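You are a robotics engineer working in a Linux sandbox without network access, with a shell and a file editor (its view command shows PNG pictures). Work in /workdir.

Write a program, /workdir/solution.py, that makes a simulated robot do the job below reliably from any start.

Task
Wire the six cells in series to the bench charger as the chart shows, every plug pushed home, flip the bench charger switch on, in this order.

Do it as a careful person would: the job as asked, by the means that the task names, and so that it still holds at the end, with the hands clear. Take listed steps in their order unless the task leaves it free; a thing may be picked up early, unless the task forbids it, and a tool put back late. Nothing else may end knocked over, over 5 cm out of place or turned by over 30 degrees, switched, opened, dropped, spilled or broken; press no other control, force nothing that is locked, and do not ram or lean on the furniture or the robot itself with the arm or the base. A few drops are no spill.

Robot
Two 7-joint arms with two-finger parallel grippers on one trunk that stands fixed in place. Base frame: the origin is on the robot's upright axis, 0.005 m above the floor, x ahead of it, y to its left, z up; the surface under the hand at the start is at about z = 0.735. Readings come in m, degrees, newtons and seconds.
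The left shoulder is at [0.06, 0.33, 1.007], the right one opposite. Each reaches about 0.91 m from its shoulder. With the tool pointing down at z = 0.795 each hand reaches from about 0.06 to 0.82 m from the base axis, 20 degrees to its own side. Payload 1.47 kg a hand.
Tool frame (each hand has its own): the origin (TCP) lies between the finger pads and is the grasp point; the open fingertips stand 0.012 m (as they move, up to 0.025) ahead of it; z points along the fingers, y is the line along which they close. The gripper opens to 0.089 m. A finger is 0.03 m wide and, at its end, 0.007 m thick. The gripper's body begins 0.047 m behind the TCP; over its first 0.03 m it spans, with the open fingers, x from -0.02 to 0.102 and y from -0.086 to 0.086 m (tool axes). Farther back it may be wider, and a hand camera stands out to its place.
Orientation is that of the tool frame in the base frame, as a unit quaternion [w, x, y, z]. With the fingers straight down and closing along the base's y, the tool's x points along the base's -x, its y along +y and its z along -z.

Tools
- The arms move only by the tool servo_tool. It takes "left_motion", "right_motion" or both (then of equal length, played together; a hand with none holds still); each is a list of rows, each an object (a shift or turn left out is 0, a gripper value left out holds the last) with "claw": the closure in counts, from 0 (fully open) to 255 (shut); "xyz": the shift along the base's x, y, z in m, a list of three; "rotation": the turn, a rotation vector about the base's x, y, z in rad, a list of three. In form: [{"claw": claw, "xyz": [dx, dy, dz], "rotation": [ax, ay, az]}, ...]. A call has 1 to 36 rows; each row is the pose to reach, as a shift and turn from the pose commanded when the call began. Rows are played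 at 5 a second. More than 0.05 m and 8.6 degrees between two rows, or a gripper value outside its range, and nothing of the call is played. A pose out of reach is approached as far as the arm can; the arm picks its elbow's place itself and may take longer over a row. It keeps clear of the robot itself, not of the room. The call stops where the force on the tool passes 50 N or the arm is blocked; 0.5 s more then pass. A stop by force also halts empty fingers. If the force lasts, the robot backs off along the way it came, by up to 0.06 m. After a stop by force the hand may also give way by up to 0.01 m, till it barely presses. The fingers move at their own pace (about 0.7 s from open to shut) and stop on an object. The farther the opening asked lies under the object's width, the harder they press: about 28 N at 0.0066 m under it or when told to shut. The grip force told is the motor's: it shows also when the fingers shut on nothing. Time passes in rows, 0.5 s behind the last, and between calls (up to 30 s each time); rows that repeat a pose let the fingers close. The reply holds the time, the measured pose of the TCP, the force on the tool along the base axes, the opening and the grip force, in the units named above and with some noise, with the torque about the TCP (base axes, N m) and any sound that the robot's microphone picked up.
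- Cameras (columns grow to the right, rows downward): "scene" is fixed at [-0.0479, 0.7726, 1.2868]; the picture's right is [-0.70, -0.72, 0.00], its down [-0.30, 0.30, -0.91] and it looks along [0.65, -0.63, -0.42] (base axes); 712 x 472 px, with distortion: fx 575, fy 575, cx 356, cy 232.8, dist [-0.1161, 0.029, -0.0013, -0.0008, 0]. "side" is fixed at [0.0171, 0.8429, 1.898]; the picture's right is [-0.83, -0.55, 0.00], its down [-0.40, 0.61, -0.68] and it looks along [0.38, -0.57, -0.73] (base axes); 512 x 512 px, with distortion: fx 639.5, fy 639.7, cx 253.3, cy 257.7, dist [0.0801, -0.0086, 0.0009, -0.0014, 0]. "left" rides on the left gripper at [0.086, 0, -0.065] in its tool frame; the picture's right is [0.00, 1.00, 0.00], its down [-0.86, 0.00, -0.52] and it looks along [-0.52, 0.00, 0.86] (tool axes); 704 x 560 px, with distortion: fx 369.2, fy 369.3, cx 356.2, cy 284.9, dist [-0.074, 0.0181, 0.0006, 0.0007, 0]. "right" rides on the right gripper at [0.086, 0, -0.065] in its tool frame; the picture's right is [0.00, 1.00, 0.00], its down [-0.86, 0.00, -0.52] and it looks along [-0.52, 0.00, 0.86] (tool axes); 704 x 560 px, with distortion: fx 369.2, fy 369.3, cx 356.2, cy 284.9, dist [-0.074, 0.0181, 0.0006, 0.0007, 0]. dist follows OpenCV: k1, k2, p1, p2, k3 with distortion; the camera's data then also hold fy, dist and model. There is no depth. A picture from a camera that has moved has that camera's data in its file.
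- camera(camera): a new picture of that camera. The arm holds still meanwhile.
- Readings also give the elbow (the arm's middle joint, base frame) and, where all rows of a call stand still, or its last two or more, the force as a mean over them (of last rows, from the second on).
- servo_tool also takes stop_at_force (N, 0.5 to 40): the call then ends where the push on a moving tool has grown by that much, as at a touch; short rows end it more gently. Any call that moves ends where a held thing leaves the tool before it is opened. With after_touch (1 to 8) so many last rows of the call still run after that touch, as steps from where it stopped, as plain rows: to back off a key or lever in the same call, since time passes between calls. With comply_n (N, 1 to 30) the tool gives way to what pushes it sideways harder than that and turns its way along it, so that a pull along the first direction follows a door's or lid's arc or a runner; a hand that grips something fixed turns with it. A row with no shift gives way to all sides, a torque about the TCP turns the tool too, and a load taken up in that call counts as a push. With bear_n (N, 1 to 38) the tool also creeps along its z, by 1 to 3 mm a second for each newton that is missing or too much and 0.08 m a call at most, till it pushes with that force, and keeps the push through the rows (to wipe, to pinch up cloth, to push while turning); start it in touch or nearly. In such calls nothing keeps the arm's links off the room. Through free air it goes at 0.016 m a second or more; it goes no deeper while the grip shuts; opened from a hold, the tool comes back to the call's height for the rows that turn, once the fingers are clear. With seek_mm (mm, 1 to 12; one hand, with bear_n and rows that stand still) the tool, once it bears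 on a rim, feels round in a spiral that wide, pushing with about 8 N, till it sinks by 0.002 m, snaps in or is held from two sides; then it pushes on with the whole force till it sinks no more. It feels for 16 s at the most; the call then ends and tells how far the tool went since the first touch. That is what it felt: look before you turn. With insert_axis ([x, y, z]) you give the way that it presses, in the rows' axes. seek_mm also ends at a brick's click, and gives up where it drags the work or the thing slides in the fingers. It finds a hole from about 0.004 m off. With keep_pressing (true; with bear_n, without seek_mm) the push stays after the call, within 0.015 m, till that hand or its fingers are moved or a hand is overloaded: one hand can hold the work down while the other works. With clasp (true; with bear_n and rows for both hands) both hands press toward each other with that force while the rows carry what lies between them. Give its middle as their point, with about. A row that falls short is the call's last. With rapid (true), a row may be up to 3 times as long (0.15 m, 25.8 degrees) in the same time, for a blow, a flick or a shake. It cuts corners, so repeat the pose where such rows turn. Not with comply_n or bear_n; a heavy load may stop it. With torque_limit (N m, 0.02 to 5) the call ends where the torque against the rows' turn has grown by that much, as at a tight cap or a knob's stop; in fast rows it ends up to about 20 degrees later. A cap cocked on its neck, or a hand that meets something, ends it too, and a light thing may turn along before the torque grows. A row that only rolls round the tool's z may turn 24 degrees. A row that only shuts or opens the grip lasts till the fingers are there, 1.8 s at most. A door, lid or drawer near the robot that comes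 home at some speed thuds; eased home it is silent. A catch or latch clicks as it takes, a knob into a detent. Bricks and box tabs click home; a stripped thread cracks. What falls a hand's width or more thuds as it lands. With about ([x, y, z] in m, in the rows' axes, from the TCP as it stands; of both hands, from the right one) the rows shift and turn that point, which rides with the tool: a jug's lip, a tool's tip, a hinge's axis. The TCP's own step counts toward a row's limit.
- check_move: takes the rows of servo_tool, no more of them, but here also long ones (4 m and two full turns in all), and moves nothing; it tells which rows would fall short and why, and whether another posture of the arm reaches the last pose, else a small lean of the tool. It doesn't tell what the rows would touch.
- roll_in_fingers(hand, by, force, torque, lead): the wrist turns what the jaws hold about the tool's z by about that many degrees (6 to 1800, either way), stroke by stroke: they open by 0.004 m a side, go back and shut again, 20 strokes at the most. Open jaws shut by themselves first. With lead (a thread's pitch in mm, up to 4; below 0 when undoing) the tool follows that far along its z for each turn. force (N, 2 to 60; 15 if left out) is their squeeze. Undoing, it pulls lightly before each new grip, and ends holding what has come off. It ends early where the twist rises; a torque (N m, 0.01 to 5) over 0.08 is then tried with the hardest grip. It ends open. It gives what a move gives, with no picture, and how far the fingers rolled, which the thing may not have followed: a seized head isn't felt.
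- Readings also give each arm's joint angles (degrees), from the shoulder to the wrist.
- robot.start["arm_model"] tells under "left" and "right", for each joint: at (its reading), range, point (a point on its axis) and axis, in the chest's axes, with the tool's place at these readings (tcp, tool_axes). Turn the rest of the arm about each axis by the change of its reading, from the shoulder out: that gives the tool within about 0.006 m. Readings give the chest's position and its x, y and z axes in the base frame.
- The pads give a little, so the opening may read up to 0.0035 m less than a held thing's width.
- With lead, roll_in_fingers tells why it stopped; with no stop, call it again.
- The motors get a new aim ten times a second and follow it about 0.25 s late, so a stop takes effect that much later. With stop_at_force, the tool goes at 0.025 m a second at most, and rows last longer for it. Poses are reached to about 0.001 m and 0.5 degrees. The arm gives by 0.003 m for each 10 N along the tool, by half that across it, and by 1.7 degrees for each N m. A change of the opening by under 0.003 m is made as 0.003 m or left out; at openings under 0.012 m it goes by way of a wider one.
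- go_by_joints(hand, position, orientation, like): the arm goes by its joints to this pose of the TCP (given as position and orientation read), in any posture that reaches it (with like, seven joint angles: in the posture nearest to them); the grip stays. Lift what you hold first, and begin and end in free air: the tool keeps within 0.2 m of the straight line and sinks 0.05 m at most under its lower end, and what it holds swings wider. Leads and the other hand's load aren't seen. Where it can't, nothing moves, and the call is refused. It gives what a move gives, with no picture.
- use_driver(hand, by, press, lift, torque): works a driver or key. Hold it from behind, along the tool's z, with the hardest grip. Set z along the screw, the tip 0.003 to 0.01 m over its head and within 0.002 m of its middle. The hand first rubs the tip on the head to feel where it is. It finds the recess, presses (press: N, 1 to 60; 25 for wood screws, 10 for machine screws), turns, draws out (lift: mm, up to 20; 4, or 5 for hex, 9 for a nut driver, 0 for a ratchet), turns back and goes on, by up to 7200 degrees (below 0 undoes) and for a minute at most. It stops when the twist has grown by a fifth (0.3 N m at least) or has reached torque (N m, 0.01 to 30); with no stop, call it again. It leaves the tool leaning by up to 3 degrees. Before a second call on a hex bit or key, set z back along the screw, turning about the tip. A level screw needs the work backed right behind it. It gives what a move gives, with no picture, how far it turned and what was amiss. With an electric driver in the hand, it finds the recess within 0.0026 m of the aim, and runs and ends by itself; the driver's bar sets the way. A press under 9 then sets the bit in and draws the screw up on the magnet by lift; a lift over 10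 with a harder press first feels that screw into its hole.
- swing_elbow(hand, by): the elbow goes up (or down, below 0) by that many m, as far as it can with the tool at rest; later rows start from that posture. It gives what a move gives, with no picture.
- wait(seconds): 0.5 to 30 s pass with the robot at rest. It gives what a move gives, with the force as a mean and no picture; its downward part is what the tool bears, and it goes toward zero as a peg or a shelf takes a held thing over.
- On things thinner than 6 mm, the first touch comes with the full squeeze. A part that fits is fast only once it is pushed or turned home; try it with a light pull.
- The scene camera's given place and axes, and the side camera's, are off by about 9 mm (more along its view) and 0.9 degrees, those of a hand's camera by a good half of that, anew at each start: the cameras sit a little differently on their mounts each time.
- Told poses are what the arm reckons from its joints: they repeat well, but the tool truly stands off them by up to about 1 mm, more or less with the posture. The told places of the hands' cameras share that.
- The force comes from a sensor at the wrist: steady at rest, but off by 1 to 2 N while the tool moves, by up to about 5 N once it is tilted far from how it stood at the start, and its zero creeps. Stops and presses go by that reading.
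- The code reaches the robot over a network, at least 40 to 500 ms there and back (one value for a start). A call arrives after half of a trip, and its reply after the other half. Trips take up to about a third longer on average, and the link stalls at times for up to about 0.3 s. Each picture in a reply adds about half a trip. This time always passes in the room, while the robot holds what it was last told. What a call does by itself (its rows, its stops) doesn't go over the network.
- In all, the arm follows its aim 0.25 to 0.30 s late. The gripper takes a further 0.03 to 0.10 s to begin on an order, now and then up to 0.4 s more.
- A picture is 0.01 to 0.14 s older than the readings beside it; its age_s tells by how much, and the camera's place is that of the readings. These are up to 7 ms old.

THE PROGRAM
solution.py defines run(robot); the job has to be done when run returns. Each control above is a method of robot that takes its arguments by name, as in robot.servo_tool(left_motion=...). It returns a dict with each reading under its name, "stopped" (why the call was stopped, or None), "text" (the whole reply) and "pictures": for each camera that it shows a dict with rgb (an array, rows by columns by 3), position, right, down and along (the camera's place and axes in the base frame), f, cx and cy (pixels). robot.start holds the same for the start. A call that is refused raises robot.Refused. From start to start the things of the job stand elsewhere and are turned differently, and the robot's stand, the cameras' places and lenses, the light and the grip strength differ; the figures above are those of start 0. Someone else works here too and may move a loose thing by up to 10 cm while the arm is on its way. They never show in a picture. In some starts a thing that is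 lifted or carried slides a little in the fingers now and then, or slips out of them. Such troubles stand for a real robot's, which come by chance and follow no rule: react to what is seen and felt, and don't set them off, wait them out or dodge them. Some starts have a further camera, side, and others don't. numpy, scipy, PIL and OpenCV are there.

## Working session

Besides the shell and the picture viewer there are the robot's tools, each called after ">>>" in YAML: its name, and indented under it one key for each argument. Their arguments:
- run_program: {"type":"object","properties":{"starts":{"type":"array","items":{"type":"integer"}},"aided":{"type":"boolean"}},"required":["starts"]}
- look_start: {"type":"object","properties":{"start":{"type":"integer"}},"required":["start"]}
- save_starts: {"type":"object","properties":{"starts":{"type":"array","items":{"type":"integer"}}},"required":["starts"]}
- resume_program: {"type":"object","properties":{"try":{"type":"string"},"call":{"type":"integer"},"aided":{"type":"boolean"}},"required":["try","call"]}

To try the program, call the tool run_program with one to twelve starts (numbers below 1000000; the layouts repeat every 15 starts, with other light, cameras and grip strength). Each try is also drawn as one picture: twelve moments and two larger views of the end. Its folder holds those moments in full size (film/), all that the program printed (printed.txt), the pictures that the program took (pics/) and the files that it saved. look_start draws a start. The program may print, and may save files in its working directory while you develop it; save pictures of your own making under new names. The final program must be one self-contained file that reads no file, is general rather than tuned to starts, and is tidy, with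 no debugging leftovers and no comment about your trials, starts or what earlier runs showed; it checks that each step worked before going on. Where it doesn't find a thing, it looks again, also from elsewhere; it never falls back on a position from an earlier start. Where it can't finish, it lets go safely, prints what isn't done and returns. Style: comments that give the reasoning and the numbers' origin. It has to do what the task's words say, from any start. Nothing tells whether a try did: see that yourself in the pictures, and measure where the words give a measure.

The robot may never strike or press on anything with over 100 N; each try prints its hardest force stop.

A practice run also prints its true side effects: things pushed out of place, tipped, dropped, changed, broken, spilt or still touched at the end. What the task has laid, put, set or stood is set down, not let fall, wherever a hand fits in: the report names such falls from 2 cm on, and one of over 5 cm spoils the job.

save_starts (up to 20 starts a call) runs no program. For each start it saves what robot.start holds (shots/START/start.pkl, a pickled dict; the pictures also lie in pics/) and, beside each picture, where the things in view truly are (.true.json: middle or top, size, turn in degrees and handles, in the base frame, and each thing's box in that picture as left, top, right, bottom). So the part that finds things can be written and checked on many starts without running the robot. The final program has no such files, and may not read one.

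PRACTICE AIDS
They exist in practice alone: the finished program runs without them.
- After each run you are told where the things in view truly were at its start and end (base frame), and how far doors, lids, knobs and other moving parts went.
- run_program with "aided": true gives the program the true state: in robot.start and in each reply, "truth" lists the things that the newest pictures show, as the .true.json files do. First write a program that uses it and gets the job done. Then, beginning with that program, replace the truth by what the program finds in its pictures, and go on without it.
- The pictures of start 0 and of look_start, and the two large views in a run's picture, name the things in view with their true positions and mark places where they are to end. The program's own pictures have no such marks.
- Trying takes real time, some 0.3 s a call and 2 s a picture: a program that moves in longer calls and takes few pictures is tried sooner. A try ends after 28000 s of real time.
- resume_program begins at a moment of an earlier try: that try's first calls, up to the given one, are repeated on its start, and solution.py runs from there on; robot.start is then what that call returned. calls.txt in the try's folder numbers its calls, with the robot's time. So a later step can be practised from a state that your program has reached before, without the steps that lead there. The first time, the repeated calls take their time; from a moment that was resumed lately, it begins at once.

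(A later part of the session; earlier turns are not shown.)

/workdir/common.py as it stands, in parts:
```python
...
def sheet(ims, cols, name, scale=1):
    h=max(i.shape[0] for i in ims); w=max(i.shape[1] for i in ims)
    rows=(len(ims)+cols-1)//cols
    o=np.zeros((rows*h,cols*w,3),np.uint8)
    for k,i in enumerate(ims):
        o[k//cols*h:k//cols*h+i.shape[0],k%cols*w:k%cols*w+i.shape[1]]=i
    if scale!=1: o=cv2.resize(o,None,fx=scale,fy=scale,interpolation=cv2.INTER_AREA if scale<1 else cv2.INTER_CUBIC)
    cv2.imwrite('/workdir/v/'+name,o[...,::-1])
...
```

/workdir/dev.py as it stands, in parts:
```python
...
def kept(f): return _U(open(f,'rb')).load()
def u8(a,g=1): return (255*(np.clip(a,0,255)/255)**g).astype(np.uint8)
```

```bash
cd /workdir && cat src/e_job.py
```

```text
# --------------------------------------------------------------------- job

# The chart's leads, each with the sockets for the right and the left hand. A plugging
# hand's camera skims the sockets in front of it and to its left, so those come later.
LEADS = [("red", "charger+", "1+"), ("blue", "1-", "2+"), ("blue", "2-", "3+"),
         ("black", "charger-", "6-"), ("blue", "6+", "5-"), ("blue", "5+", "4-"), ("blue", "4+", "3-")]
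CABLE = {"blue": 0.21, "red": 0.33, "black": 0.33}      # lengths, measured in the pictures
SIDE = {"right": -1, "left": 1}

# The grip for plugging in, in the tool frame. The fingers slant 39 degrees to the plug: under
# 33 the gripper's back would push the cable, over 45 the camera would sit on the sockets.
SLANT = 39
PLUGGING_GRIP = Plug([0.013, 0, 0.033], turn(Y, SLANT) @ -Z, score=1)

# The gripper's outermost points in the tool frame, at the opening for picking: fingers,
# knuckles, body, camera, the box on its back, and the wrist.
PICK_OPENING = 0.026
GRIPPER = np.array([(x, side * y, z) for side in (1, -1) for xs, y, zs in [
    ((-15, 15), 21, (24, 12)), ((-15, 15), 28, (0, -20)), ((-18, 18), 42, (-35,)),
    ((-20, 20), 66, (-45, -65)), ((-40, 40), 56, (-70, -100, -140)), ((70, 106), 24, (-48, -80)),
    ((-63,), 25, (-85, -120)), ((-45, 45), 45, (-180, -230))] for x in xs for z in zs]) / 1000


class Job:
    def __init__(self, robot):
        self.arms = Arms(robot)
        self.rig = None
        self.grips = {}         # by hand: the plug that it holds, in the tool frame
        self.picker = None      # the hand that still holds its plug as it picked it up
        self.plugged = set()    # the sockets whose plugs have snapped home
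        self.switched = False

    # ----------------------------------------------------------- looking round

    def facing(self, hand, position):
        """A heading for a hand with its camera under it.

        The hands come from different sides, so that both fit over neighbouring sockets.
        Within 30 degrees of the line from the shoulder the wrist would be straight and lock.
        """
        bearing = heading_of(position - self.arms.shoulder(hand))
        return min(bearing - 30, {"right": 10, "left": -60}[hand])

    def let_go(self, hand, opening):
        self.arms.grip(hand, opening)
        self.grips.pop(hand, None)
        if hand == self.picker:
            self.picker = None

    def park(self, hand):
        self.arms.swing(hand, [0.38, SIDE[hand] * 0.34, 1.1], camera_over(0, 20))

    def find_rig(self):
        """Both cameras look at the sockets from several sides, in both ways that they are used."""
        arms, views = self.arms, []
        rounds = {
            "right": [((0.50, -0.10, 1.06), camera_over(15, 25)), ((0.55, -0.06, 0.99), camera_over(30, 31)),
                      ((0.50, -0.08, 1.00), camera_under(0, 5)), ((0.52, 0.06, 1.00), camera_under(5, 37)),
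                      ((0.58, -0.06, 0.96), camera_under(0, 37))],
            "left": [((0.52, 0.18, 1.06), camera_over(-15, 25)), ((0.55, 0.08, 0.99), camera_over(-30, 31)),
                     ((0.55, 0.16, 1.00), camera_under(-60, 5)), ((0.52, 0.10, 1.00), camera_under(-60, 37)),
                     ((0.60, 0.18, 0.96), camera_under(-60, 37))]}
        for hand in ("left", "right"):
            self.park(OTHER[hand])
            own = []
            for position, axes in rounds[hand]:
                arms.swing(hand, position, axes)
                arms.wait(0.5)
                own.append(arms.look(hand))
            arms.lenses[hand].gain = mat_gain(own[:3])
            views += own
        keep("calib", views)  #dev
        self.rig = Rig(calibrate(views, list(arms.lenses.values())))
        log("rig", self.rig.middle, self.rig.yaw, self.rig.bench, [(l.error, l.gain) for l in arms.lenses.values()])  #dev

    # ------------------------------------------------------- off the bench

    def plugs_on_bench(self, view, colour, middle, reach, angles=range(0, 360, 8), step=0.001):
        middle = np.array([middle[0], middle[1], self.rig.bench + RADIUS])
        found = plugs_on_plane(view, colour, middle, Y, X, (reach, reach), angles, step, least=0.58)
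        return [plug for plug in found if not self.rig.hides(plug.middle, view)]

    def plan_pick(self, hand, plug, view):
        """The cost and the pose of the best grip on a lying plug; the pose is None if there is none."""
        across = np.cross(Z, plug.tail)
        rgb, valid, _ = view.flatten(plug.middle, across, plug.tail, (0.022, 0.017), 0.001)
        beside = np.abs(np.arange(-22, 23)) > 8
        # Anything but bare mat where the fingers come down would be pinched or pressed.
        litter = ((likeness(cv2.blur(rgb, (3, 3)), "mat") < 0.3) & valid)[:, beside].mean()
        best = (np.inf, None)
        for flip, tilt, lean in itertools.product((0, 180), (0, 15, 30), (0, -8, 8)):
            heading = heading_of(turn(Z, flip) @ plug.tail)
            axes = turn(plug.tail, lean) @ camera_over(heading, tilt)
            # The fingertips' lowest edge comes beside the plug's middle, 1 mm over the bench.
            position = plug.middle - axes @ [-0.0003 * tilt, 0, 0.02]
            lowest = (position + GRIPPER @ axes.T)[:, 2].min()
            position = position + turn(plug.tail, lean) @ Z * (self.rig.bench + 0.001 - lowest)
            clear = min(self.rig.clearance(position + GRIPPER @ axes.T - back * axes[:, 2]).min() for back in (0, 0.06))
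            twist = abs(heading - heading_of(position - self.arms.shoulder(hand)))
            if clear > 0.004 and twist < 125 and self.arms.stretch(hand, position - 0.07 * axes[:, 2], axes) < 0.615:
                cost = (20 * litter + 150 * max(0.02 - clear, 0) + tilt / 60 + abs(lean) / 10 + flip / 90
                        + 3 * (1 - plug.score))
                best = min(best, (cost, (position, axes)), key=lambda plan: plan[0])
        return best

    def search_bench(self, colour):
        """The hand, a plug of that colour and the pose to grip it in; the hands look until one is found."""
        spots = [("left", 0.45, 0.22), ("left", 0.62, 0.34), ("right", 0.55, -0.3), ("right", 0.42, -0.15),
                 ("left", 0.45, 0.5), ("right", 0.66, -0.36)]
        # The blue leads are laid out on the left, the charger's on the right.
        spots.sort(key=lambda spot: (spot[0] == "left") != (colour == "blue"))
        for hand, x, y in spots:
            y += self.rig.middle[1] - 0.04
            if self.arms.position(OTHER[hand])[1] * SIDE[hand] > -0.15:
                self.park(OTHER[hand])
            self.arms.swing(hand, [x, y, 1.05], camera_over(0, 28))
            self.arms.grip(hand, FULL_OPENING)
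            view = self.arms.look(hand)
            keep("bench", (view, colour, self.rig))  #dev
            plans = [(*self.plan_pick(hand, plug, view), plug) for plug in self.plugs_on_bench(view, colour, (x + 0.04, y), 0.3)]
            log("plans", [(round(float(c), 2), p) for c, _, p in plans])  #dev
            # Near leads go first, so that far ones are not dragged across them.
            plans = sorted((plan for plan in plans if plan[1]), key=lambda plan: plan[0] + 4 * plan[2].face[0])
            if plans:
                return hand, plans[0][2], plans[0][1]
        raise Trouble(f"no {colour} lead was found within reach")

    def pick(self, colour):
        """One hand lifts a lead by a plug until it hangs free in front of the cells."""
        arms = self.arms
        hand, plug, (position, axes) = self.search_bench(colour)
        near = position - 0.065 * axes[:, 2]
        high = np.array([min(near[0], 0.62), near[1], self.rig.bench + 0.22])
        arms.follow({hand: [(high, axes), (near, axes)]}, {hand: PICK_OPENING})
        try:
            view = arms.look(hand)
            keep("close", (view, colour, self.rig, plug))  #dev
            found = self.plugs_on_bench(view, colour, plug.middle, 0.05, heading_of(plug.tail) + np.arange(-14, 15, 2))
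            found = [close for close in found if np.linalg.norm(close.middle - plug.middle) < 0.015]
            log("close", found)  #dev
            pose = self.plan_pick(hand, found[0], view)[1] if found else None
            if pose is None:
                raise Trouble(f"the {colour} plug is no longer where it was seen")
            position, axes = pose
            arms.place(hand, position + 0.007 * Z, axes)
            # The fingertips feel for the bench, then clear it by what they advance in shutting.
            arms.nudge(hand, -0.013 * Z, 7, stop_at_force=4)
            log("touch", arms.position(hand) - position)  #dev
            arms.nudge(hand, 0.0022 * Z, 1)
            arms.grip(hand, 0)
            if not arms.holds_plug(hand):
                arms.grip(hand, PICK_OPENING)
                raise Trouble(f"the fingers missed the {colour} plug")
        except Trouble:
            arms.follow({hand: [(near, axes), (high, axes)]})
            raise
        self.grips[hand], self.picker = found[0].within(*arms.pose(hand)), hand
        top = self.rig.bench + CABLE[colour] + 0.09
        arms.follow({hand: [(near + 0.02 * Z, axes), (np.array([min(near[0], 0.52), near[1], top]), axes),
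                            (np.array([0.40, near[1], top + 0.04]), axes)]}, pace=0.028)

    # ---------------------------------------------------------- in the air

    def station(self, taker, colour):
        """Where a plug is to hang for the taker, in the free strip before the cells.

        The left hand takes long leads lower, since the right must hold them a lead's length higher.
        """
        if taker == "right":
            return np.array([0.44, 0.05, self.rig.bench + 0.21])
        return np.array([0.44, 0.07, self.rig.bench + (0.19 if colour == "blue" else 0.13)])

    def taking_pose(self, hand, plug, back=0.0, aside=0.0):
        """The pose that has the plug in the plugging grip, drawn back level and turned about it."""
        heading = self.facing(hand, plug.face) + aside
        lean = np.degrees(np.arctan2(plug.tail @ level(heading), plug.tail[2]))
        axes = camera_under(heading, max(SLANT - lean, 32))
        return plug.at(0.02) - axes @ PLUGGING_GRIP.at(0.02) - back * level(heading), axes

    def offer(self, holder, colour):
        """The holder lets the lead's free plug hang at the other hand's station; returns that place."""
        arms, grip, taker = self.arms, self.grips[holder], OTHER[holder]
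        station = self.station(taker, colour)
        if holder == self.picker:
            axes = camera_over(-SIDE[holder] * 70, 20)
        else:
            axes = camera_under(self.facing(holder, station) - 15, -8)
        # The stiff cable arches out, and hangs down the less the steeper it leaves the hand
        # (measured where it leaves level and 45 degrees upward).
        tail = axes @ grip.tail
        out, down = 0.07 - 0.04 * tail[2], CABLE[colour] + 0.008 - 0.065 * tail[2]
        position = station - out * unit(tail * [1, 1, 0]) + down * Z - axes @ grip.middle
        arms.move(holder, position, axes, pace=0.025)
        arms.swing(taker, *self.taking_pose(taker, Plug(station, Z), back=0.1, aside=-12))
        arms.grip(taker, FULL_OPENING)
        return station

    def sight_hanging(self, hand, colour, guess, reach):
        view = self.arms.look(hand)
        keep("hang", (view, colour, guess, reach))  #dev
        plug = hanging_plug(view, colour, guess, reach)
        log("hanging", plug, "guess", guess)  #dev
        self.check_grips()
        return view, plug

    def await_rest(self, hand, colour, guess):
        """The hanging plug, once two pictures in a row show it in the same direction."""
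        sights = []
        # Uneven pauses, lest they keep time with the swing.
        for pause in (0.5, 2.3, 2.6, 2.9, 3.2, 2.4, 2.7, 3.0, 3.3, 2.5):
            view, plug = self.sight_hanging(hand, colour, guess, 0.1)
            sights.append(plug.middle - view.position if plug else None)
            if plug and len(sights) > 1 and sights[-2] is not None and angle_between(*sights[-2:]) < 0.6:
                return plug
            self.arms.wait(pause)
        raise Trouble(f"no {colour} plug was seen hanging at rest")

    def measure_hanging(self, hand, colour, plug):
        """The plug's exact pose: two near views 28 degrees apart tell its distance and its lean."""
        views, plugs = [], []
        for aside in (-28, 0):
            upright = Plug(plug.middle - Z * BODY / 2, Z)
            self.arms.move(hand, *self.taking_pose(hand, upright, back=0.05, aside=aside), opening=0.07)
            view, plug = self.sight_hanging(hand, colour, plug.middle, 0.04)
            if plug is None:
                raise Trouble(f"the hanging {colour} plug went out of sight")
            views.append(view)
            plugs.append(plug)
        plug = fit_plug(views, triangulate(views, plugs))
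        keep("fit", (views, plugs, plug))  #dev
        log("fit", plug, "from", triangulate(views, plugs))  #dev
        if plug.score < 0.7 or plug.tail[2] < 0.8:
            raise Trouble(f"the hanging {colour} plug could not be measured")
        return plug

    def take(self, hand, colour):
        """The hand takes the plug that hangs from the other hand, in the plugging grip."""
        arms, holder = self.arms, OTHER[hand]
        guess = self.offer(holder, colour)
        plug = self.measure_hanging(hand, colour, self.await_rest(hand, colour, guess))
        heading = self.facing(hand, plug.face)
        if plug.tail @ level(heading) > np.sin(np.radians(11)):
            # The cable keeps some of a bend. If that makes the plug lean away, the gripper's
            # back would push the cable, so the holder turns the lean to the side.
            lean = (heading_of(plug.tail) - heading + 180) % 360 - 180
            spin = turn(Z, 90 - lean if lean > 55 else -90 - lean)
            log("spin", lean)  #dev
            arms.move(hand, *self.taking_pose(hand, Plug(plug.face, Z), back=0.1, aside=-12), opening=FULL_OPENING)
            arms.move(holder, plug.face + spin @ (arms.position(holder) - plug.face), spin @ arms.axes(holder), pace=0.006)
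            plug = self.measure_hanging(hand, colour, self.await_rest(hand, colour, plug.middle))
        arms.move(hand, *self.taking_pose(hand, plug, back=0.035), opening=0.04)
        arms.move(hand, *self.taking_pose(hand, plug), pace=0.015)
        arms.grip(hand, 0)
        if not arms.holds_plug(hand):
            raise Trouble(f"the fingers missed the hanging {colour} plug")
        self.grips[hand] = PLUGGING_GRIP

    def hand_over(self, hand, colour):
        """The hand lets go of its plug, which is then left hanging from the other hand."""
        arms, other = self.arms, OTHER[hand]
        # High enough that the plug does not reach the bench. It is let go a little beside where
        # it will hang, so that it swings little, and with the fingers down, so that it falls clear.
        keeper = np.array([0.42, arms.position(other)[1], self.rig.bench + CABLE[colour] + 0.04])
        beside = keeper + {"left": [0.07, 0.15, 0], "right": [0.0, -0.16, 0]}[hand] + (0.21 - CABLE[colour]) * Z
        axes = camera_over(-SIDE[hand] * 70, 0) if hand == self.picker else arms.axes(hand)
        halfway = (arms.position(hand) + beside) / 2 + SIDE[hand] * 0.03 * Y
        arms.follow({hand: [(halfway, axes), (beside, axes)],
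                     other: [((arms.position(other) + keeper) / 2, arms.axes(other)), (keeper, arms.axes(other))]}, pace=0.028)
        self.check_grips()
        self.let_go(hand, 0.05)
        arms.move(hand, beside + [-0.04, SIDE[hand] * 0.13, 0.04])

    def measure_grips(self, colour):
        """Each camera sees its own plug from the front and the other's from the side, against the bare wall."""
        arms = self.arms
        right = np.array([0.42, self.rig.middle[1] - 0.02, self.rig.bench + 0.22])
        places = {"right": right, "left": right + [0.07, 0.10, 0]}
        arms.follow({hand: [(place, camera_under(self.facing(hand, place), SLANT))] for hand, place in places.items()})
        self.check_grips()
        views = {hand: arms.look(hand) for hand in HANDS}
        keep("held", (views, colour, dict(self.grips)))  #dev
        for hand in HANDS:
            holder = (views[hand].tcp, views[hand].tool_axes)
            self.grips[hand] = held_plug(list(views.values()), colour, holder, self.grips[hand])
            log("held", hand, self.grips[hand], "slant %.1f" % angle_between(self.grips[hand].tail, -Z), "tip", self.grips[hand].at(-PIN))  #dev

    def fit_to_plug(self, hand):
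        """Whether the pads have enough of the plug, and fingers and camera will clear the socket."""
        grip = self.grips[hand]
        return (hand != self.picker and grip.score > 0.55 and 28 < angle_between(grip.tail, -Z) < 47
                and abs(grip.at(0.02)[0]) < 0.007 and 0.004 < ([0.014, 0, 0.024] - grip.face) @ grip.tail < 0.013)

    # ------------------------------------------------------------ plugging in

    def plugging_pose(self, hand, name, height):
        """The pose that has the held plug upright, its pin's tip so high over the socket."""
        grip, socket = self.grips[hand], self.rig.sockets[name]
        heading = self.facing(hand, socket)
        if name == "3-":
            heading = self.rig.yaw - 80      # from the side, as the plug in 4+ stands in front of it
        axes = camera_under(heading, min(angle_between(grip.tail, -Z), 44))
        return socket + height * Z - axes @ grip.at(-PIN), axes

    def carry_over(self, sockets):
        """Both hands bring the lead in from the front, where no leads stand yet."""
        position, axes = self.plugging_pose("right", sockets["right"], 0.03)
        left = position + self.rig.axes @ [0.015, 0.13, 0.015]
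        left_axes = camera_under(self.facing("left", left), SLANT)
        before = self.rig.axes @ [-0.15 - self.rig.local(position)[0], 0, 0.02]
        self.arms.follow({"right": [(position + before, axes), (position, axes)],
                          "left": [(left + before, left_axes), (left, left_axes)]})

    def plug_in(self, hand, name, colour):
        """The hand pushes its plug into the socket until it snaps, lets go and backs off."""
        arms = self.arms
        if not arms.is_at(hand, *self.plugging_pose(hand, name, 0.03)):
            arms.move(hand, *self.plugging_pose(hand, name, 0.03))
        self.check_grips()
        # The cells stand loose, so the socket is looked at anew.
        view = arms.look(hand)
        other = arms.look(OTHER[hand])  #dev
        keep("socket", (view, other, name, colour, self.rig.sockets[name], self.grips[hand]))  #dev
        again = held_plug([view, other], colour, (view.tcp, view.tool_axes), self.grips[hand])  #dev
        log("again", hand, again, "tip moved", again.at(-PIN) - self.grips[hand].at(-PIN))  #dev
        ring = socket_ring(view, self.rig.sockets[name], 0.008)
        if ring is not None:
            log("socket moved", name, view.at_height(ring, self.rig.sockets[name][2])[0] - self.rig.sockets[name])  #dev
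            self.rig.sockets[name] = view.at_height(ring, self.rig.sockets[name][2])[0]
        rim = self.plugging_pose(hand, name, 0)[0]
        arms.place(hand, *self.plugging_pose(hand, name, 0.003))
        arms.nudge(hand, -0.011 * Z, 6, stop_at_force=4)
        log("entered", rim - arms.position(hand), arms.force(hand))  #dev
        arms.play({hand: [{"xyz": [0, 0, 0]}] * 2}, bear_n=37, seek_mm=4, insert_axis=[0, 0, -1])
        log("pushed", rim - arms.position(hand))  #dev
        if "snap" not in arms.reading["text"]:
            raise RuntimeError(f"the plug did not snap into {name}")
        self.plugged.add(name)
        self.let_go(hand, 0.021)
        position, axes = arms.pose(hand)
        clear = position - 0.045 * axes[:, 2]
        away = clear - 0.11 * unit(axes[:, 2] * [1, 1, 0]) + [0, SIDE[hand] * 0.04, 0.025]
        arms.follow({hand: [(clear, axes), (away, axes)]})
        keep("after", arms.look(hand))  #dev

    # ----------------------------------------------------------- the switch

    def switch_on(self):
        """The edge of the shut fingers presses the rocker's far end, which is marked ON."""
        arms, rig = self.arms, self.rig
        rocker = rig.sockets["charger-"] + rig.axes @ [0, -0.061, 0]
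        axes = camera_over(rig.yaw + 20, 25)
        position = rocker + rig.axes @ [0.01, 0, 0] - axes @ [-0.014, 0, 0.025]
        arms.swing("right", position + [-0.08, -0.05, 0.16], axes)
        arms.move("right", position + 0.06 * Z, opening=0)
        keep("switch", (arms.look("right"), rig))  #dev
        arms.place("right", position + 0.012 * Z)
        for _ in range(12):
            arms.nudge("right", -0.005 * Z, 2)
            if "heard" in arms.reading["text"] or arms.force("right")[2] > 40:
                break
        keep("switch", (arms.look("right"), rig))  #dev
        arms.nudge("right", 0.06 * Z, 5)
        arms.move("right", position + 0.06 * Z)
        keep("switch", (arms.look("right"), rig))  #dev
        arms.move("right", position + [-0.08, -0.05, 0.16])

    # ------------------------------------------------------------ the whole

    def check_grips(self):
        lost = [hand for hand in self.grips if not self.arms.holds_plug(hand)]
        if lost:
            raise Trouble(f"the plug slipped out of the {lost[0]} hand")

    def withdraw(self, hand):
        """An empty hand backs off to its own side of the strip before the cells."""
        position, axes = self.arms.pose(hand)
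        side = SIDE[hand] * max(SIDE[hand] * position[1], 0.22)
        self.arms.move(hand, [0.43, side, max(position[2], self.rig.bench + 0.28)],
                       axes if hand == "left" or axes[0, 0] > 0 else camera_under(-15, 25))

    def regroup(self):
        """After a trouble: hands without a plug open and give way."""
        self.arms.wait(0.5)
        for hand in HANDS:
            if not (hand in self.grips and self.arms.holds_plug(hand)):
                self.let_go(hand, 0.04)
                position, axes = self.arms.pose(hand)
                self.arms.move(hand, position - 0.05 * axes[:, 2])
                self.withdraw(hand)

    def next_step(self, colour, sockets):
        """Does whatever comes next for this lead, from what the hands hold now."""
        if sockets["right"] in self.plugged:
            if "left" not in self.grips:
                raise RuntimeError("loose end")
            self.plug_in("left", sockets["left"], colour)
            for hand in HANDS:
                self.withdraw(hand)
        elif not self.grips:
            self.pick(colour)
        elif len(self.grips) == 1:
            self.take(OTHER[next(iter(self.grips))], colour)
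        elif unfit := [hand for hand in HANDS if not self.fit_to_plug(hand)]:
            self.hand_over(unfit[0], colour)
        else:
            self.measure_grips(colour)
            if all(self.fit_to_plug(hand) for hand in HANDS):
                self.carry_over(sockets)
                self.plug_in("right", sockets["right"], colour)

    def connect(self, colour, sockets):
        troubles = 0
        while not self.plugged.issuperset(sockets.values()):
            checkpoint(self)  #dev
            try:
                self.next_step(colour, sockets)
            except Trouble as trouble:
                log("TROUBLE", trouble)  #dev
                keep("trouble", [self.arms.look(hand) for hand in HANDS] + [self.arms.robot.camera(camera="scene")["pictures"]["scene"]["rgb"]])  #dev
                troubles += 1
                if troubles > 4:
                    raise
                self.regroup()


def run(robot):
    job = Job(robot)
    if job.rig is None:
        job.find_rig()
    for colour, right, left in LEADS:
        job.connect(colour, {"right": right, "left": left})
    job.switch_on()
    for hand in HANDS:
        job.park(hand)
```

```bash
cd /workdir && cat src/z_dev.py build.py lg.py dev.py
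```

```text
# ===== practice only =====
import pickle as _pk, time as _time, traceback as _tb, base64 as _b64, copy as _copy
np.set_printoptions(precision=4, suppress=True, linewidth=250, legacy="1.25")
_S = {"n": 0, "t": 0.0, "k": 0, "t0": _time.time()}
def log(*a):
    with open("log.txt", "a") as f: print("[%d %.0f]" % (_S["n"], _S["t"]), *a, file=f)
class _P(_pk.Pickler):
    def persistent_id(self, o):
        if isinstance(o, type) and o.__name__ in ("View", "Lens", "Plug", "Rig"): return ("class", o.__name__)
        if isinstance(o, np.ndarray) and o.dtype == np.uint8 and o.ndim == 3: return ("png", cv2.imencode(".png", o)[1].tobytes())
class _U(_pk.Unpickler):
    def persistent_load(self, p):
        return globals()[p[1]] if p[0] == "class" else cv2.imdecode(np.frombuffer(p[1], np.uint8), 1)
def keep(tag, obj):
    with open("k%04d_%s.pk" % (_S["n"], tag), "wb") as f: _P(f).dump(obj)
def checkpoint(job):
    keep("state", ({k: v for k, v in vars(job).items() if k != "arms"}, {k: v for k, v in vars(job.arms).items() if k not in ("robot", "reading")}))
    log("CHECKPOINT")
class _Robot:
    def __init__(s, r): s.r = r; s.start = r.start; s.Refused = r.Refused
    def __getattr__(s, name):
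        def call(**kw):
            t = _time.time()
            try: r = getattr(s.r, name)(**kw)
            except s.r.Refused as e:
                log("REFUSED", name, e); raise
            _S["n"] += 1; _S["t"] = r.get("t", _S["t"])
            hs = [h for h in HANDS if h + "_motion" in kw or kw.get("hand") == h or name == "wait"]
            opts = {k: v for k, v in kw.items() if not k.endswith("_motion") and k not in ("hand", "position", "orientation", "like")}
            o = "  . %s %s %.0fs" % (name[:5], opts or "", _time.time() - t)
            for h in hs:
                o += " | %s %s F%s op %.4f/%.0f J%s e%s" % (h[0].upper(), r[h + "_position"], r[h + "_force"], r[h + "_opening"], r[h + "_finger_force"], np.round(r[h + "_joint angles"]).astype(int).tolist(), np.round(r[h + "_elbow"], 2).tolist())
            if r.get("stopped"): o += " STOPPED " + str(r["stopped"])
            if name == "camera": o += str([(t["centre"]) for t in r.get("truth", []) if t["centre"][2] > 0.77 and "plug" in t["name"]])
            else: o += "".join(" >> " + x[:400] for x in r["text"].split("\n") if x and not x.startswith(("left_", "right_", "chest", "t:", "stopped", "truth", "left joints", "right joints")))
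            log(o.replace(", ", ","))
            return r
        return call
_run = run
def run(robot):
    try:
        if RESUME:
            import io
            _S["n"] = RESUME[0]
            def init(self, robot):
                j, a = _U(io.BytesIO(_b64.b64decode(RESUME[1]))).load()
                self.arms = Arms.__new__(Arms); vars(self.arms).update(a); vars(self).update(j)
                self.arms.robot = robot; self.arms.wait(0.5)
            Job.__init__ = init
        (globals().get("trial") or _run)(_Robot(robot))
    except Exception:
        log(_tb.format_exc()); print(_tb.format_exc()[-300:])
    print("calls", _S["n"], "sim", _S["t"], "real", round(_time.time() - _S["t0"]))
"""build.py [final] [resume=runs/..../k0012_state.pk] [trial=file.py]"""
import sys,glob,base64,os,re
a=dict((x.split('=')+[1])[:2] for x in sys.argv[1:])
s=''.join(open(f).read() for f in sorted(glob.glob('/workdir/src/[a-y]_*.py')))
if 'final' in a:
    s=''.join(l for l in s.splitlines(True) if not l.rstrip().endswith('#dev'))
else:
    s+=open('/workdir/src/z_dev.py').read()
    r=a.get('resume')
    s+='RESUME = %r\n'%((int(os.path.basename(r)[1:5]),base64.b64encode(open(r,'rb').read()).decode()) if r else None,)
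    if 'trial' in a: s+=open(a['trial']).read()
compile(s,'solution.py','exec')
open('/workdir/solution.py','w').write(s);print(len(s.splitlines()),'lines')
import sys,re,glob
d=glob.glob(f'/workdir/runs/{int(sys.argv[1]):03d}_start{sys.argv[2]}')[0]
a,b=(int(sys.argv[3]),int(sys.argv[4])) if len(sys.argv)>4 else (0,99999)
fl=sys.argv[-1] if sys.argv[-1].isalpha() else ''
n=0
for l in open(d+'/log.txt'):
    m=re.match(r'\[(\d+) ',l)
    if m: n=int(m[1])
    if not a<=n<=b: continue
    if '  . ' in l and 'c' not in fl and 'heard' not in l: continue
    if ('CHECKPOINT' in l or 'plans' in l) and 'p' not in fl: continue
    if 'camer' in l and l.rstrip().endswith('[]'): continue
    if 'j' not in fl: l=re.sub(r' J\[.*?\] e\[.*?\]','',l)
    l=l.replace('; the commanded pose is now the measured one','').replace("the force on the tool changed by as much as was asked; the commanded pose now lies on the row's line,as far along as the tool got",'touch').replace(",'insert_axis': [0,0,-1]",'')
    print(l.rstrip()[:600])
import glob,pickle,json,time,sys,os
import numpy as np, cv2
np.set_printoptions(precision=4,suppress=True,linewidth=180)
def log(*a): print(*a)
for f in sorted(glob.glob('/workdir/src/[a-y]_*.py')): exec(compile(open(f).read(),f,'exec'))
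from common import sheet,load
def views_of(d,lens=None):
    lens=lens or {h:Lens() for h in HANDS};V={}
    for f in sorted(glob.glob(d+'/p0*.pkl')):
        r=pickle.load(open(f,'rb'));h=list(r['pictures'])[0]
        if h in HANDS: V[int(os.path.basename(f)[1:4])]=View(r['pictures'][h],lens[h],r.get('state',{}).get(h+'_opening',0.089)); V[int(os.path.basename(f)[1:4])].r=r
    return V,lens
def draw(v,plug,holder=None,half=110,k=2,gamma=0.7):
    c=v.project(plug.at(0.01));u0,v0=(c-half).astype(int)
    M=np.array([[k,0,-k*u0],[0,k,-k*v0]],float)
    o=cv2.warpAffine((255*(v.rgb.clip(0,255)/255)**gamma).astype(np.uint8),M,(2*half*k,2*half*k),flags=cv2.INTER_CUBIC)
    P,N=outline(plug,v);px=v.project(P);ok=v.shows(px,2)&~behind_fingers(P,v,holder)
    for p,g in zip(px,ok): cv2.circle(o,tuple(np.round((p-[u0,v0])*k*16).astype(int).tolist()),16,(255,255,0) if g else (255,0,255),-1,cv2.LINE_AA,4)
    return o
def keep(*a): pass
class _U(pickle.Unpickler):
    def persistent_load(self,p): return globals()[p[1]] if p[0]=='class' else cv2.imdecode(np.frombuffer(p[1],np.uint8),1)
def kept(f): return _U(open(f,'rb')).load()
def u8(a,g=1): return (255*(np.clip(a,0,255)/255)**g).astype(np.uint8)
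```

```bash
cd /workdir && ls runs/010_start13 runs/010_start13/film && cat common.py && cat > t8.py <<'E'
from dev import *
ims=[]
for f in sorted(glob.glob('runs/010_start13/k*_switch.pk')):
    v,rig=kept(f); ims.append(u8(v.rgb))
sheet(ims,2,'a.png',1)
E
python t8.py
```

```text
runs/010_start13:
calls.txt
film
film.png
k0037_switch.pk
k0042_switch.pk
k0045_switch.pk
log.txt
pics
printed.txt
solution.py

runs/010_start13/film:
00_0s.png
01_7s.png
02_15s.png
03_22s.png
04_29s.png
05_38s.png
06_43s.png
07_49s.png
08_54s.png
09_60s.png
10_66s.png
11_66s.png
import pickle, json, numpy as np, cv2
def load(s): return pickle.load(open(f'/workdir/shots/{s}/start.pkl','rb'))
def sheet(ims, cols, name, scale=1):
    h=max(i.shape[0] for i in ims); w=max(i.shape[1] for i in ims)
    rows=(len(ims)+cols-1)//cols
    o=np.zeros((rows*h,cols*w,3),np.uint8)
    for k,i in enumerate(ims):
        o[k//cols*h:k//cols*h+i.shape[0],k%cols*w:k%cols*w+i.shape[1]]=i
    if scale!=1: o=cv2.resize(o,None,fx=scale,fy=scale,interpolation=cv2.INTER_AREA if scale<1 else cv2.INTER_CUBIC)
    cv2.imwrite('/workdir/v/'+name,o[...,::-1])
from scipy.spatial.transform import Rotation as Rot
def K(p): return np.array([[p['f'],0,p['cx']],[0,p.get('fy',p['f']),p['cy']],[0,0,1.]])
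def CR(p): return np.array([p['right'],p['down'],p['along']]).T
def rays(p,uv):
    n=cv2.undistortPoints(np.array(uv,float).reshape(-1,1,2),K(p),np.array(p['dist'])).reshape(-1,2)
    d=np.c_[n,np.ones(len(n))]@CR(p).T
    return d/np.linalg.norm(d,axis=1)[:,None]
def proj(p,X):
    c=(np.array(X,float).reshape(-1,3)-p['position'])@CR(p)
    x=c[:,0]/c[:,2];y=c[:,1]/c[:,2];k1,k2,p1,p2,k3=p['dist'];r=x*x+y*y;g=1+k1*r+k2*r*r
    uv=np.c_[p['f']*(x*g+2*p1*x*y+p2*(r+2*x*x))+p['cx'],p['fy']*(y*g+p1*(r+2*y*y)+2*p2*x*y)+p['cy']]
    uv[(c[:,2]<0.01)|(r>3)]=-1e4
    return uv
def onz(p,uv,z):
    d=rays(p,uv);return p['position']+d*((z-p['position'][2])/d[:,2])[:,None]
def tri(obs):
    A=0;b=0
    for p,uv in obs:
        d=rays(p,uv)[0];M=np.eye(3)-np.outer(d,d);A=A+M;b=b+M@p['position']
    return np.linalg.solve(A,b)
def ortho(p,z,x0,x1,y0,y1,res):
    xs=np.arange(x1,x0,-res);ys=np.arange(y1,y0,-res)
    X,Y=np.meshgrid(xs,ys,indexing='ij')
    uv=proj(p,np.c_[X.ravel(),Y.ravel(),np.full(X.size,z)]).reshape(*X.shape,2).astype(np.float32)
    return cv2.remap(p['rgb'],uv[...,0],uv[...,1],cv2.INTER_LINEAR)
def pk(f): return list(pickle.load(open(f,'rb'))['pictures'].values())[0]
np.set_printoptions(precision=4,suppress=True,linewidth=160)
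```

View /workdir/v/a.png

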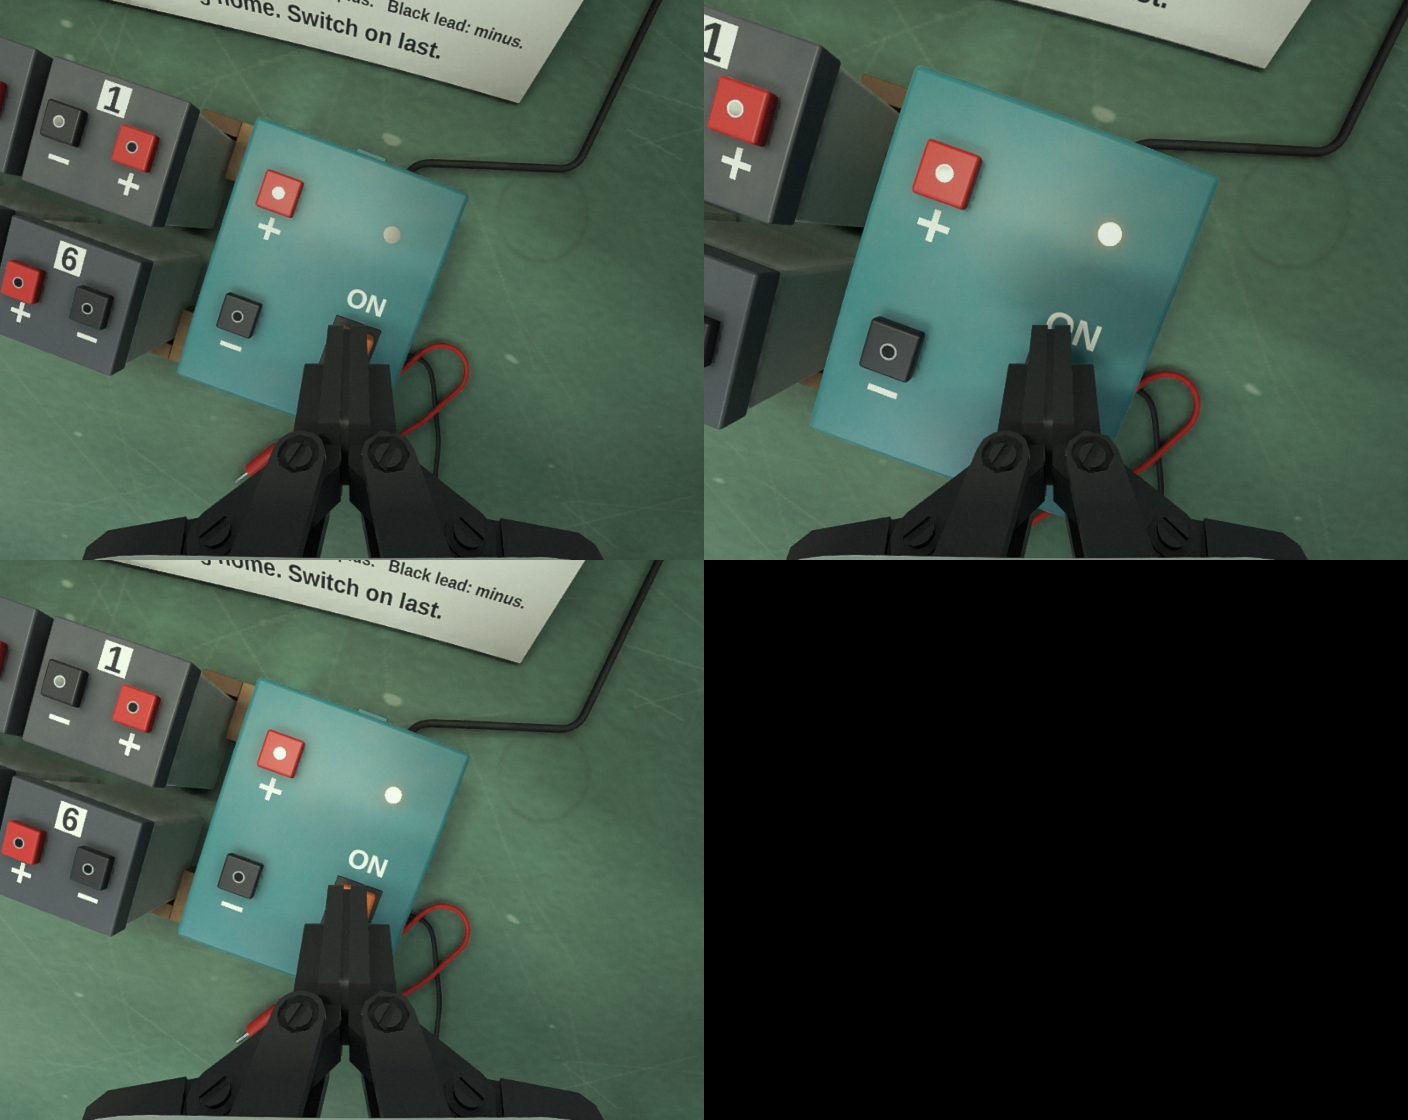

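```bash
cd /workdir && python build.py
```

```text
1222 lines
```

>>> run_program:
  starts: [0,2,7,13]
  aided: true

```text
start 0: the program ran to its end; ended at 462 s after 245 calls; force stops 0; side effects: st link2 a is still touched; st link2 b is still touched; picture: runs/011_start0/film.png
truly, at the start (base frame, m): blue lead middle [0.474, 0.168, 0.738]; blue plug middle [0.409, 0.222, 0.741], turned -115.0 degrees; blue plug middle [0.391, 0.184, 0.741], turned -115.0 degrees; blue lead middle [0.584, 0.35, 0.738]; blue plug middle [0.517, 0.402, 0.741], turned -113.0 degrees; blue plug middle [0.501, 0.363, 0.741], turned -113.0 degrees; blue lead middle [0.672, 0.424, 0.738]; blue plug middle [0.612, 0.484, 0.741], turned -120.0 degrees; blue plug middle [0.591, 0.447, 0.741], turned -120.0 degrees; blue lead middle [0.816, 0.338, 0.738]; blue plug middle [0.732, 0.326, 0.741], turned -67.0 degrees; blue plug middle [0.748, 0.288, 0.741], turned -67.0 degrees; blue lead middle [0.833, 0.4, 0.738]; blue plug middle [0.763, 0.444, 0.741], turned -109.0 degrees; blue plug middle [0.748, 0.405, 0.741], turned -105.0 degrees; red lead middle [0.566, -0.226, 0.737]
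truly, at the end (base frame, m): blue lead middle [0.672, 0.055, 0.923]; blue plug middle [0.672, 0.028, 0.842], turned 55.0 degrees; blue plug middle [0.672, 0.076, 0.842], turned 62.0 degrees; blue lead middle [0.432, 0.106, 1.02]; blue plug middle [0.454, 0.12, 0.907], turned -22.0 degrees; blue plug middle [0.449, 0.131, 1.051], turned -113.0 degrees; blue lead middle [0.672, 0.424, 0.738]; blue plug middle [0.612, 0.484, 0.741], turned -120.0 degrees; blue plug middle [0.591, 0.447, 0.741], turned -120.0 degrees; blue lead middle [0.816, 0.338, 0.738]; blue plug middle [0.732, 0.326, 0.741], turned -67.0 degrees; blue plug middle [0.748, 0.288, 0.741], turned -67.0 degrees; blue lead middle [0.833, 0.4, 0.738]; blue plug middle [0.763, 0.444, 0.741], turned -109.0 degrees; blue plug middle [0.748, 0.405, 0.741], turned -105.0 degrees; red lead middle [0.724, -0.051, 0.861]
lace in places.items()})
    ~~~~~~~~~~~^^^^^^^^^^^^^^^^^^^^^^^^^^^^^^^^^^^^^^^^^^^^^^^^^^^^^^^^^^^^^^^^^^^^^^^^^^^^^^^^^^^^^^^^^^^^^^^^^^^^
  File "solution.py", line 675, in follow
    raise Trouble(f"the {hand} hand fell short of its aim")
<run_path>.Trouble: the right hand fell short of its aim

calls 245 sim 460.4 real 867

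start 2: the program ran to its end; ended at 165 s after 101 calls; force stops 0; side effects: none; picture: runs/011_start2/film.png
truly, at the start (base frame, m): blue lead middle [0.64, 0.281, 0.751]; blue plug middle [0.556, 0.286, 0.754], turned -79.0 degrees; blue plug middle [0.563, 0.245, 0.754], turned -79.0 degrees; blue lead middle [0.568, 0.355, 0.751]; blue plug middle [0.497, 0.4, 0.754], turned -108.0 degrees; blue plug middle [0.484, 0.36, 0.754], turned -108.0 degrees; blue lead middle [0.742, 0.384, 0.751]; blue plug middle [0.693, 0.434, 0.754], turned -126.0 degrees; blue plug middle [0.669, 0.4, 0.754], turned -126.0 degrees; blue lead middle [0.811, 0.221, 0.751]; blue plug middle [0.747, 0.277, 0.754], turned -116.0 degrees; blue plug middle [0.728, 0.239, 0.754], turned -116.0 degrees; blue lead middle [0.856, 0.378, 0.751]; blue plug middle [0.772, 0.372, 0.754], turned -71.0 degrees; blue plug middle [0.785, 0.332, 0.754], turned -72.0 degrees; red lead middle [0.669, -0.264, 0.751]
truly, at the end (base frame, m): blue lead middle [0.64, 0.281, 0.751]; blue plug middle [0.556, 0.286, 0.754], turned -79.0 degrees; blue plug middle [0.563, 0.245, 0.754], turned -79.0 degrees; blue lead middle [0.568, 0.355, 0.751]; blue plug middle [0.497, 0.4, 0.754], turned -108.0 degrees; blue plug middle [0.484, 0.36, 0.754], turned -108.0 degrees; blue lead middle [0.742, 0.384, 0.751]; blue plug middle [0.693, 0.434, 0.754], turned -126.0 degrees; blue plug middle [0.669, 0.4, 0.754], turned -126.0 degrees; blue lead middle [0.811, 0.221, 0.751]; blue plug middle [0.747, 0.277, 0.754], turned -116.0 degrees; blue plug middle [0.728, 0.239, 0.754], turned -116.0 degrees; blue lead middle [0.856, 0.378, 0.751]; blue plug middle [0.772, 0.372, 0.754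], turned -71.0 degrees; blue plug middle [0.785, 0.332, 0.754], turned -72.0 degrees; red lead middle [0.729, -0.097, 0.877]
^^^^^^^^^^^^^^^^^^^^^^^
  File "solution.py", line 672, in follow
    raise Trouble(f"a move was stopped: {self.reading['stopped']}")
<run_path>.Trouble: a move was stopped: stopped in row 4 (right hand): the arm was blocked (forearm on something outside); the commanded pose is now the measured one

calls 101 sim 165.0 real 332

start 7: the program ran to its end; ended at 256 s after 178 calls; force stops 0; side effects: st link3 a is still touched; st link3 b is still touched; picture: runs/011_start7/film.png
truly, at the start (base frame, m): blue lead middle [0.548, 0.128, 0.773]; blue plug middle [0.492, 0.095, 0.75], turned -56.0 degrees; blue plug middle [0.515, 0.06, 0.75], turned -57.0 degrees; blue lead middle [0.525, 0.326, 0.749]; blue plug middle [0.445, 0.293, 0.75], turned -56.0 degrees; blue plug middle [0.475, 0.26, 0.751], turned -50.0 degrees; blue lead middle [0.525, 0.332, 0.75]; blue plug middle [0.469, 0.397, 0.75], turned -128.0 degrees; blue plug middle [0.45, 0.367, 0.751], turned -128.0 degrees; blue lead middle [0.798, 0.197, 0.747]; blue plug middle [0.714, 0.207, 0.75], turned -82.0 degrees; blue plug middle [0.719, 0.166, 0.75], turned -83.0 degrees; blue lead middle [0.852, 0.332, 0.747]; blue plug middle [0.768, 0.321, 0.75], turned -68.0 degrees; blue plug middle [0.783, 0.282, 0.75], turned -68.0 degrees; red lead middle [0.664, -0.344, 0.747]
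truly, at the end (base frame, m): blue lead middle [0.548, 0.128, 0.773]; blue plug middle [0.492, 0.095, 0.75], turned -56.0 degrees; blue plug middle [0.515, 0.06, 0.75], turned -57.0 degrees; blue lead middle [0.496, 0.356, 0.747]; blue plug middle [0.434, 0.297, 0.75], turned -31.0 degrees; blue plug middle [0.481, 0.271, 0.75], turned -24.0 degrees; blue lead middle [0.455, 0.071, 1.049]; blue plug middle [0.417, 0.115, 1.087], turned -8.0 degrees; blue plug middle [0.443, 0.086, 0.929], turned -26.0 degrees; blue lead middle [0.798, 0.197, 0.747]; blue plug middle [0.714, 0.207, 0.75], turned -82.0 degrees; blue plug middle [0.719, 0.166, 0.75], turned -83.0 degrees; blue lead middle [0.852, 0.332, 0.747]; blue plug middle [0.768, 0.321, 0.75], turned -68.0 degrees; blue plug middle [0.783, 0.282, 0.75], turned -68.0 degrees; red lead middle [0.729, -0.156, 0.872]
lace in places.items()})
    ~~~~~~~~~~~^^^^^^^^^^^^^^^^^^^^^^^^^^^^^^^^^^^^^^^^^^^^^^^^^^^^^^^^^^^^^^^^^^^^^^^^^^^^^^^^^^^^^^^^^^^^^^^^^^^^
  File "solution.py", line 675, in follow
    raise Trouble(f"the {hand} hand fell short of its aim")
<run_path>.Trouble: the right hand fell short of its aim

calls 178 sim 255.9 real 528

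start 13: the program ran to its end; ended at 379 s after 236 calls; force stops 0; side effects: st link3 a is still touched; st link3 b is still touched; picture: runs/011_start13/film.png
truly, at the start (base frame, m): blue lead middle [0.567, 0.195, 0.734]; blue plug middle [0.487, 0.224, 0.737], turned -95.0 degrees; blue plug middle [0.483, 0.182, 0.737], turned -95.0 degrees; blue lead middle [0.661, 0.219, 0.734]; blue plug middle [0.603, 0.281, 0.737], turned -122.0 degrees; blue plug middle [0.581, 0.245, 0.737], turned -122.0 degrees; blue lead middle [0.59, 0.371, 0.734]; blue plug middle [0.505, 0.367, 0.737], turned -73.0 degrees; blue plug middle [0.518, 0.327, 0.737], turned -73.0 degrees; blue lead middle [0.865, 0.192, 0.734]; blue plug middle [0.78, 0.194, 0.737], turned -77.0 degrees; blue plug middle [0.79, 0.153, 0.737], turned -77.0 degrees; blue lead middle [0.839, 0.287, 0.734]; blue plug middle [0.756, 0.305, 0.737], turned -87.0 degrees; blue plug middle [0.758, 0.263, 0.737], turned -87.0 degrees; red lead middle [0.548, -0.315, 0.736]
truly, at the end (base frame, m): blue lead middle [0.7, -0.067, 0.919]; blue plug middle [0.696, -0.094, 0.838], turned 46.0 degrees; blue plug middle [0.702, -0.047, 0.838], turned 59.0 degrees; blue lead middle [0.661, 0.219, 0.734]; blue plug middle [0.603, 0.281, 0.737], turned -122.0 degrees; blue plug middle [0.581, 0.245, 0.737], turned -122.0 degrees; blue lead middle [0.431, 0.065, 1.016]; blue plug middle [0.452, 0.078, 0.9], turned -24.0 degrees; blue plug middle [0.447, 0.09, 1.049], turned -112.0 degrees; blue lead middle [0.865, 0.192, 0.734]; blue plug middle [0.78, 0.194, 0.737], turned -77.0 degrees; blue plug middle [0.79, 0.153, 0.737], turned -77.0 degrees; blue lead middle [0.839, 0.287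, 0.734]; blue plug middle [0.756, 0.305, 0.737], turned -87.0 degrees; blue plug middle [0.758, 0.263, 0.737], turned -87.0 degrees; red lead middle [0.741, -0.183, 0.861]
lace in places.items()})
    ~~~~~~~~~~~^^^^^^^^^^^^^^^^^^^^^^^^^^^^^^^^^^^^^^^^^^^^^^^^^^^^^^^^^^^^^^^^^^^^^^^^^^^^^^^^^^^^^^^^^^^^^^^^^^^^
  File "solution.py", line 675, in follow
    raise Trouble(f"the {hand} hand fell short of its aim")
<run_path>.Trouble: the right hand fell short of its aim

calls 236 sim 378.3 real 754
```

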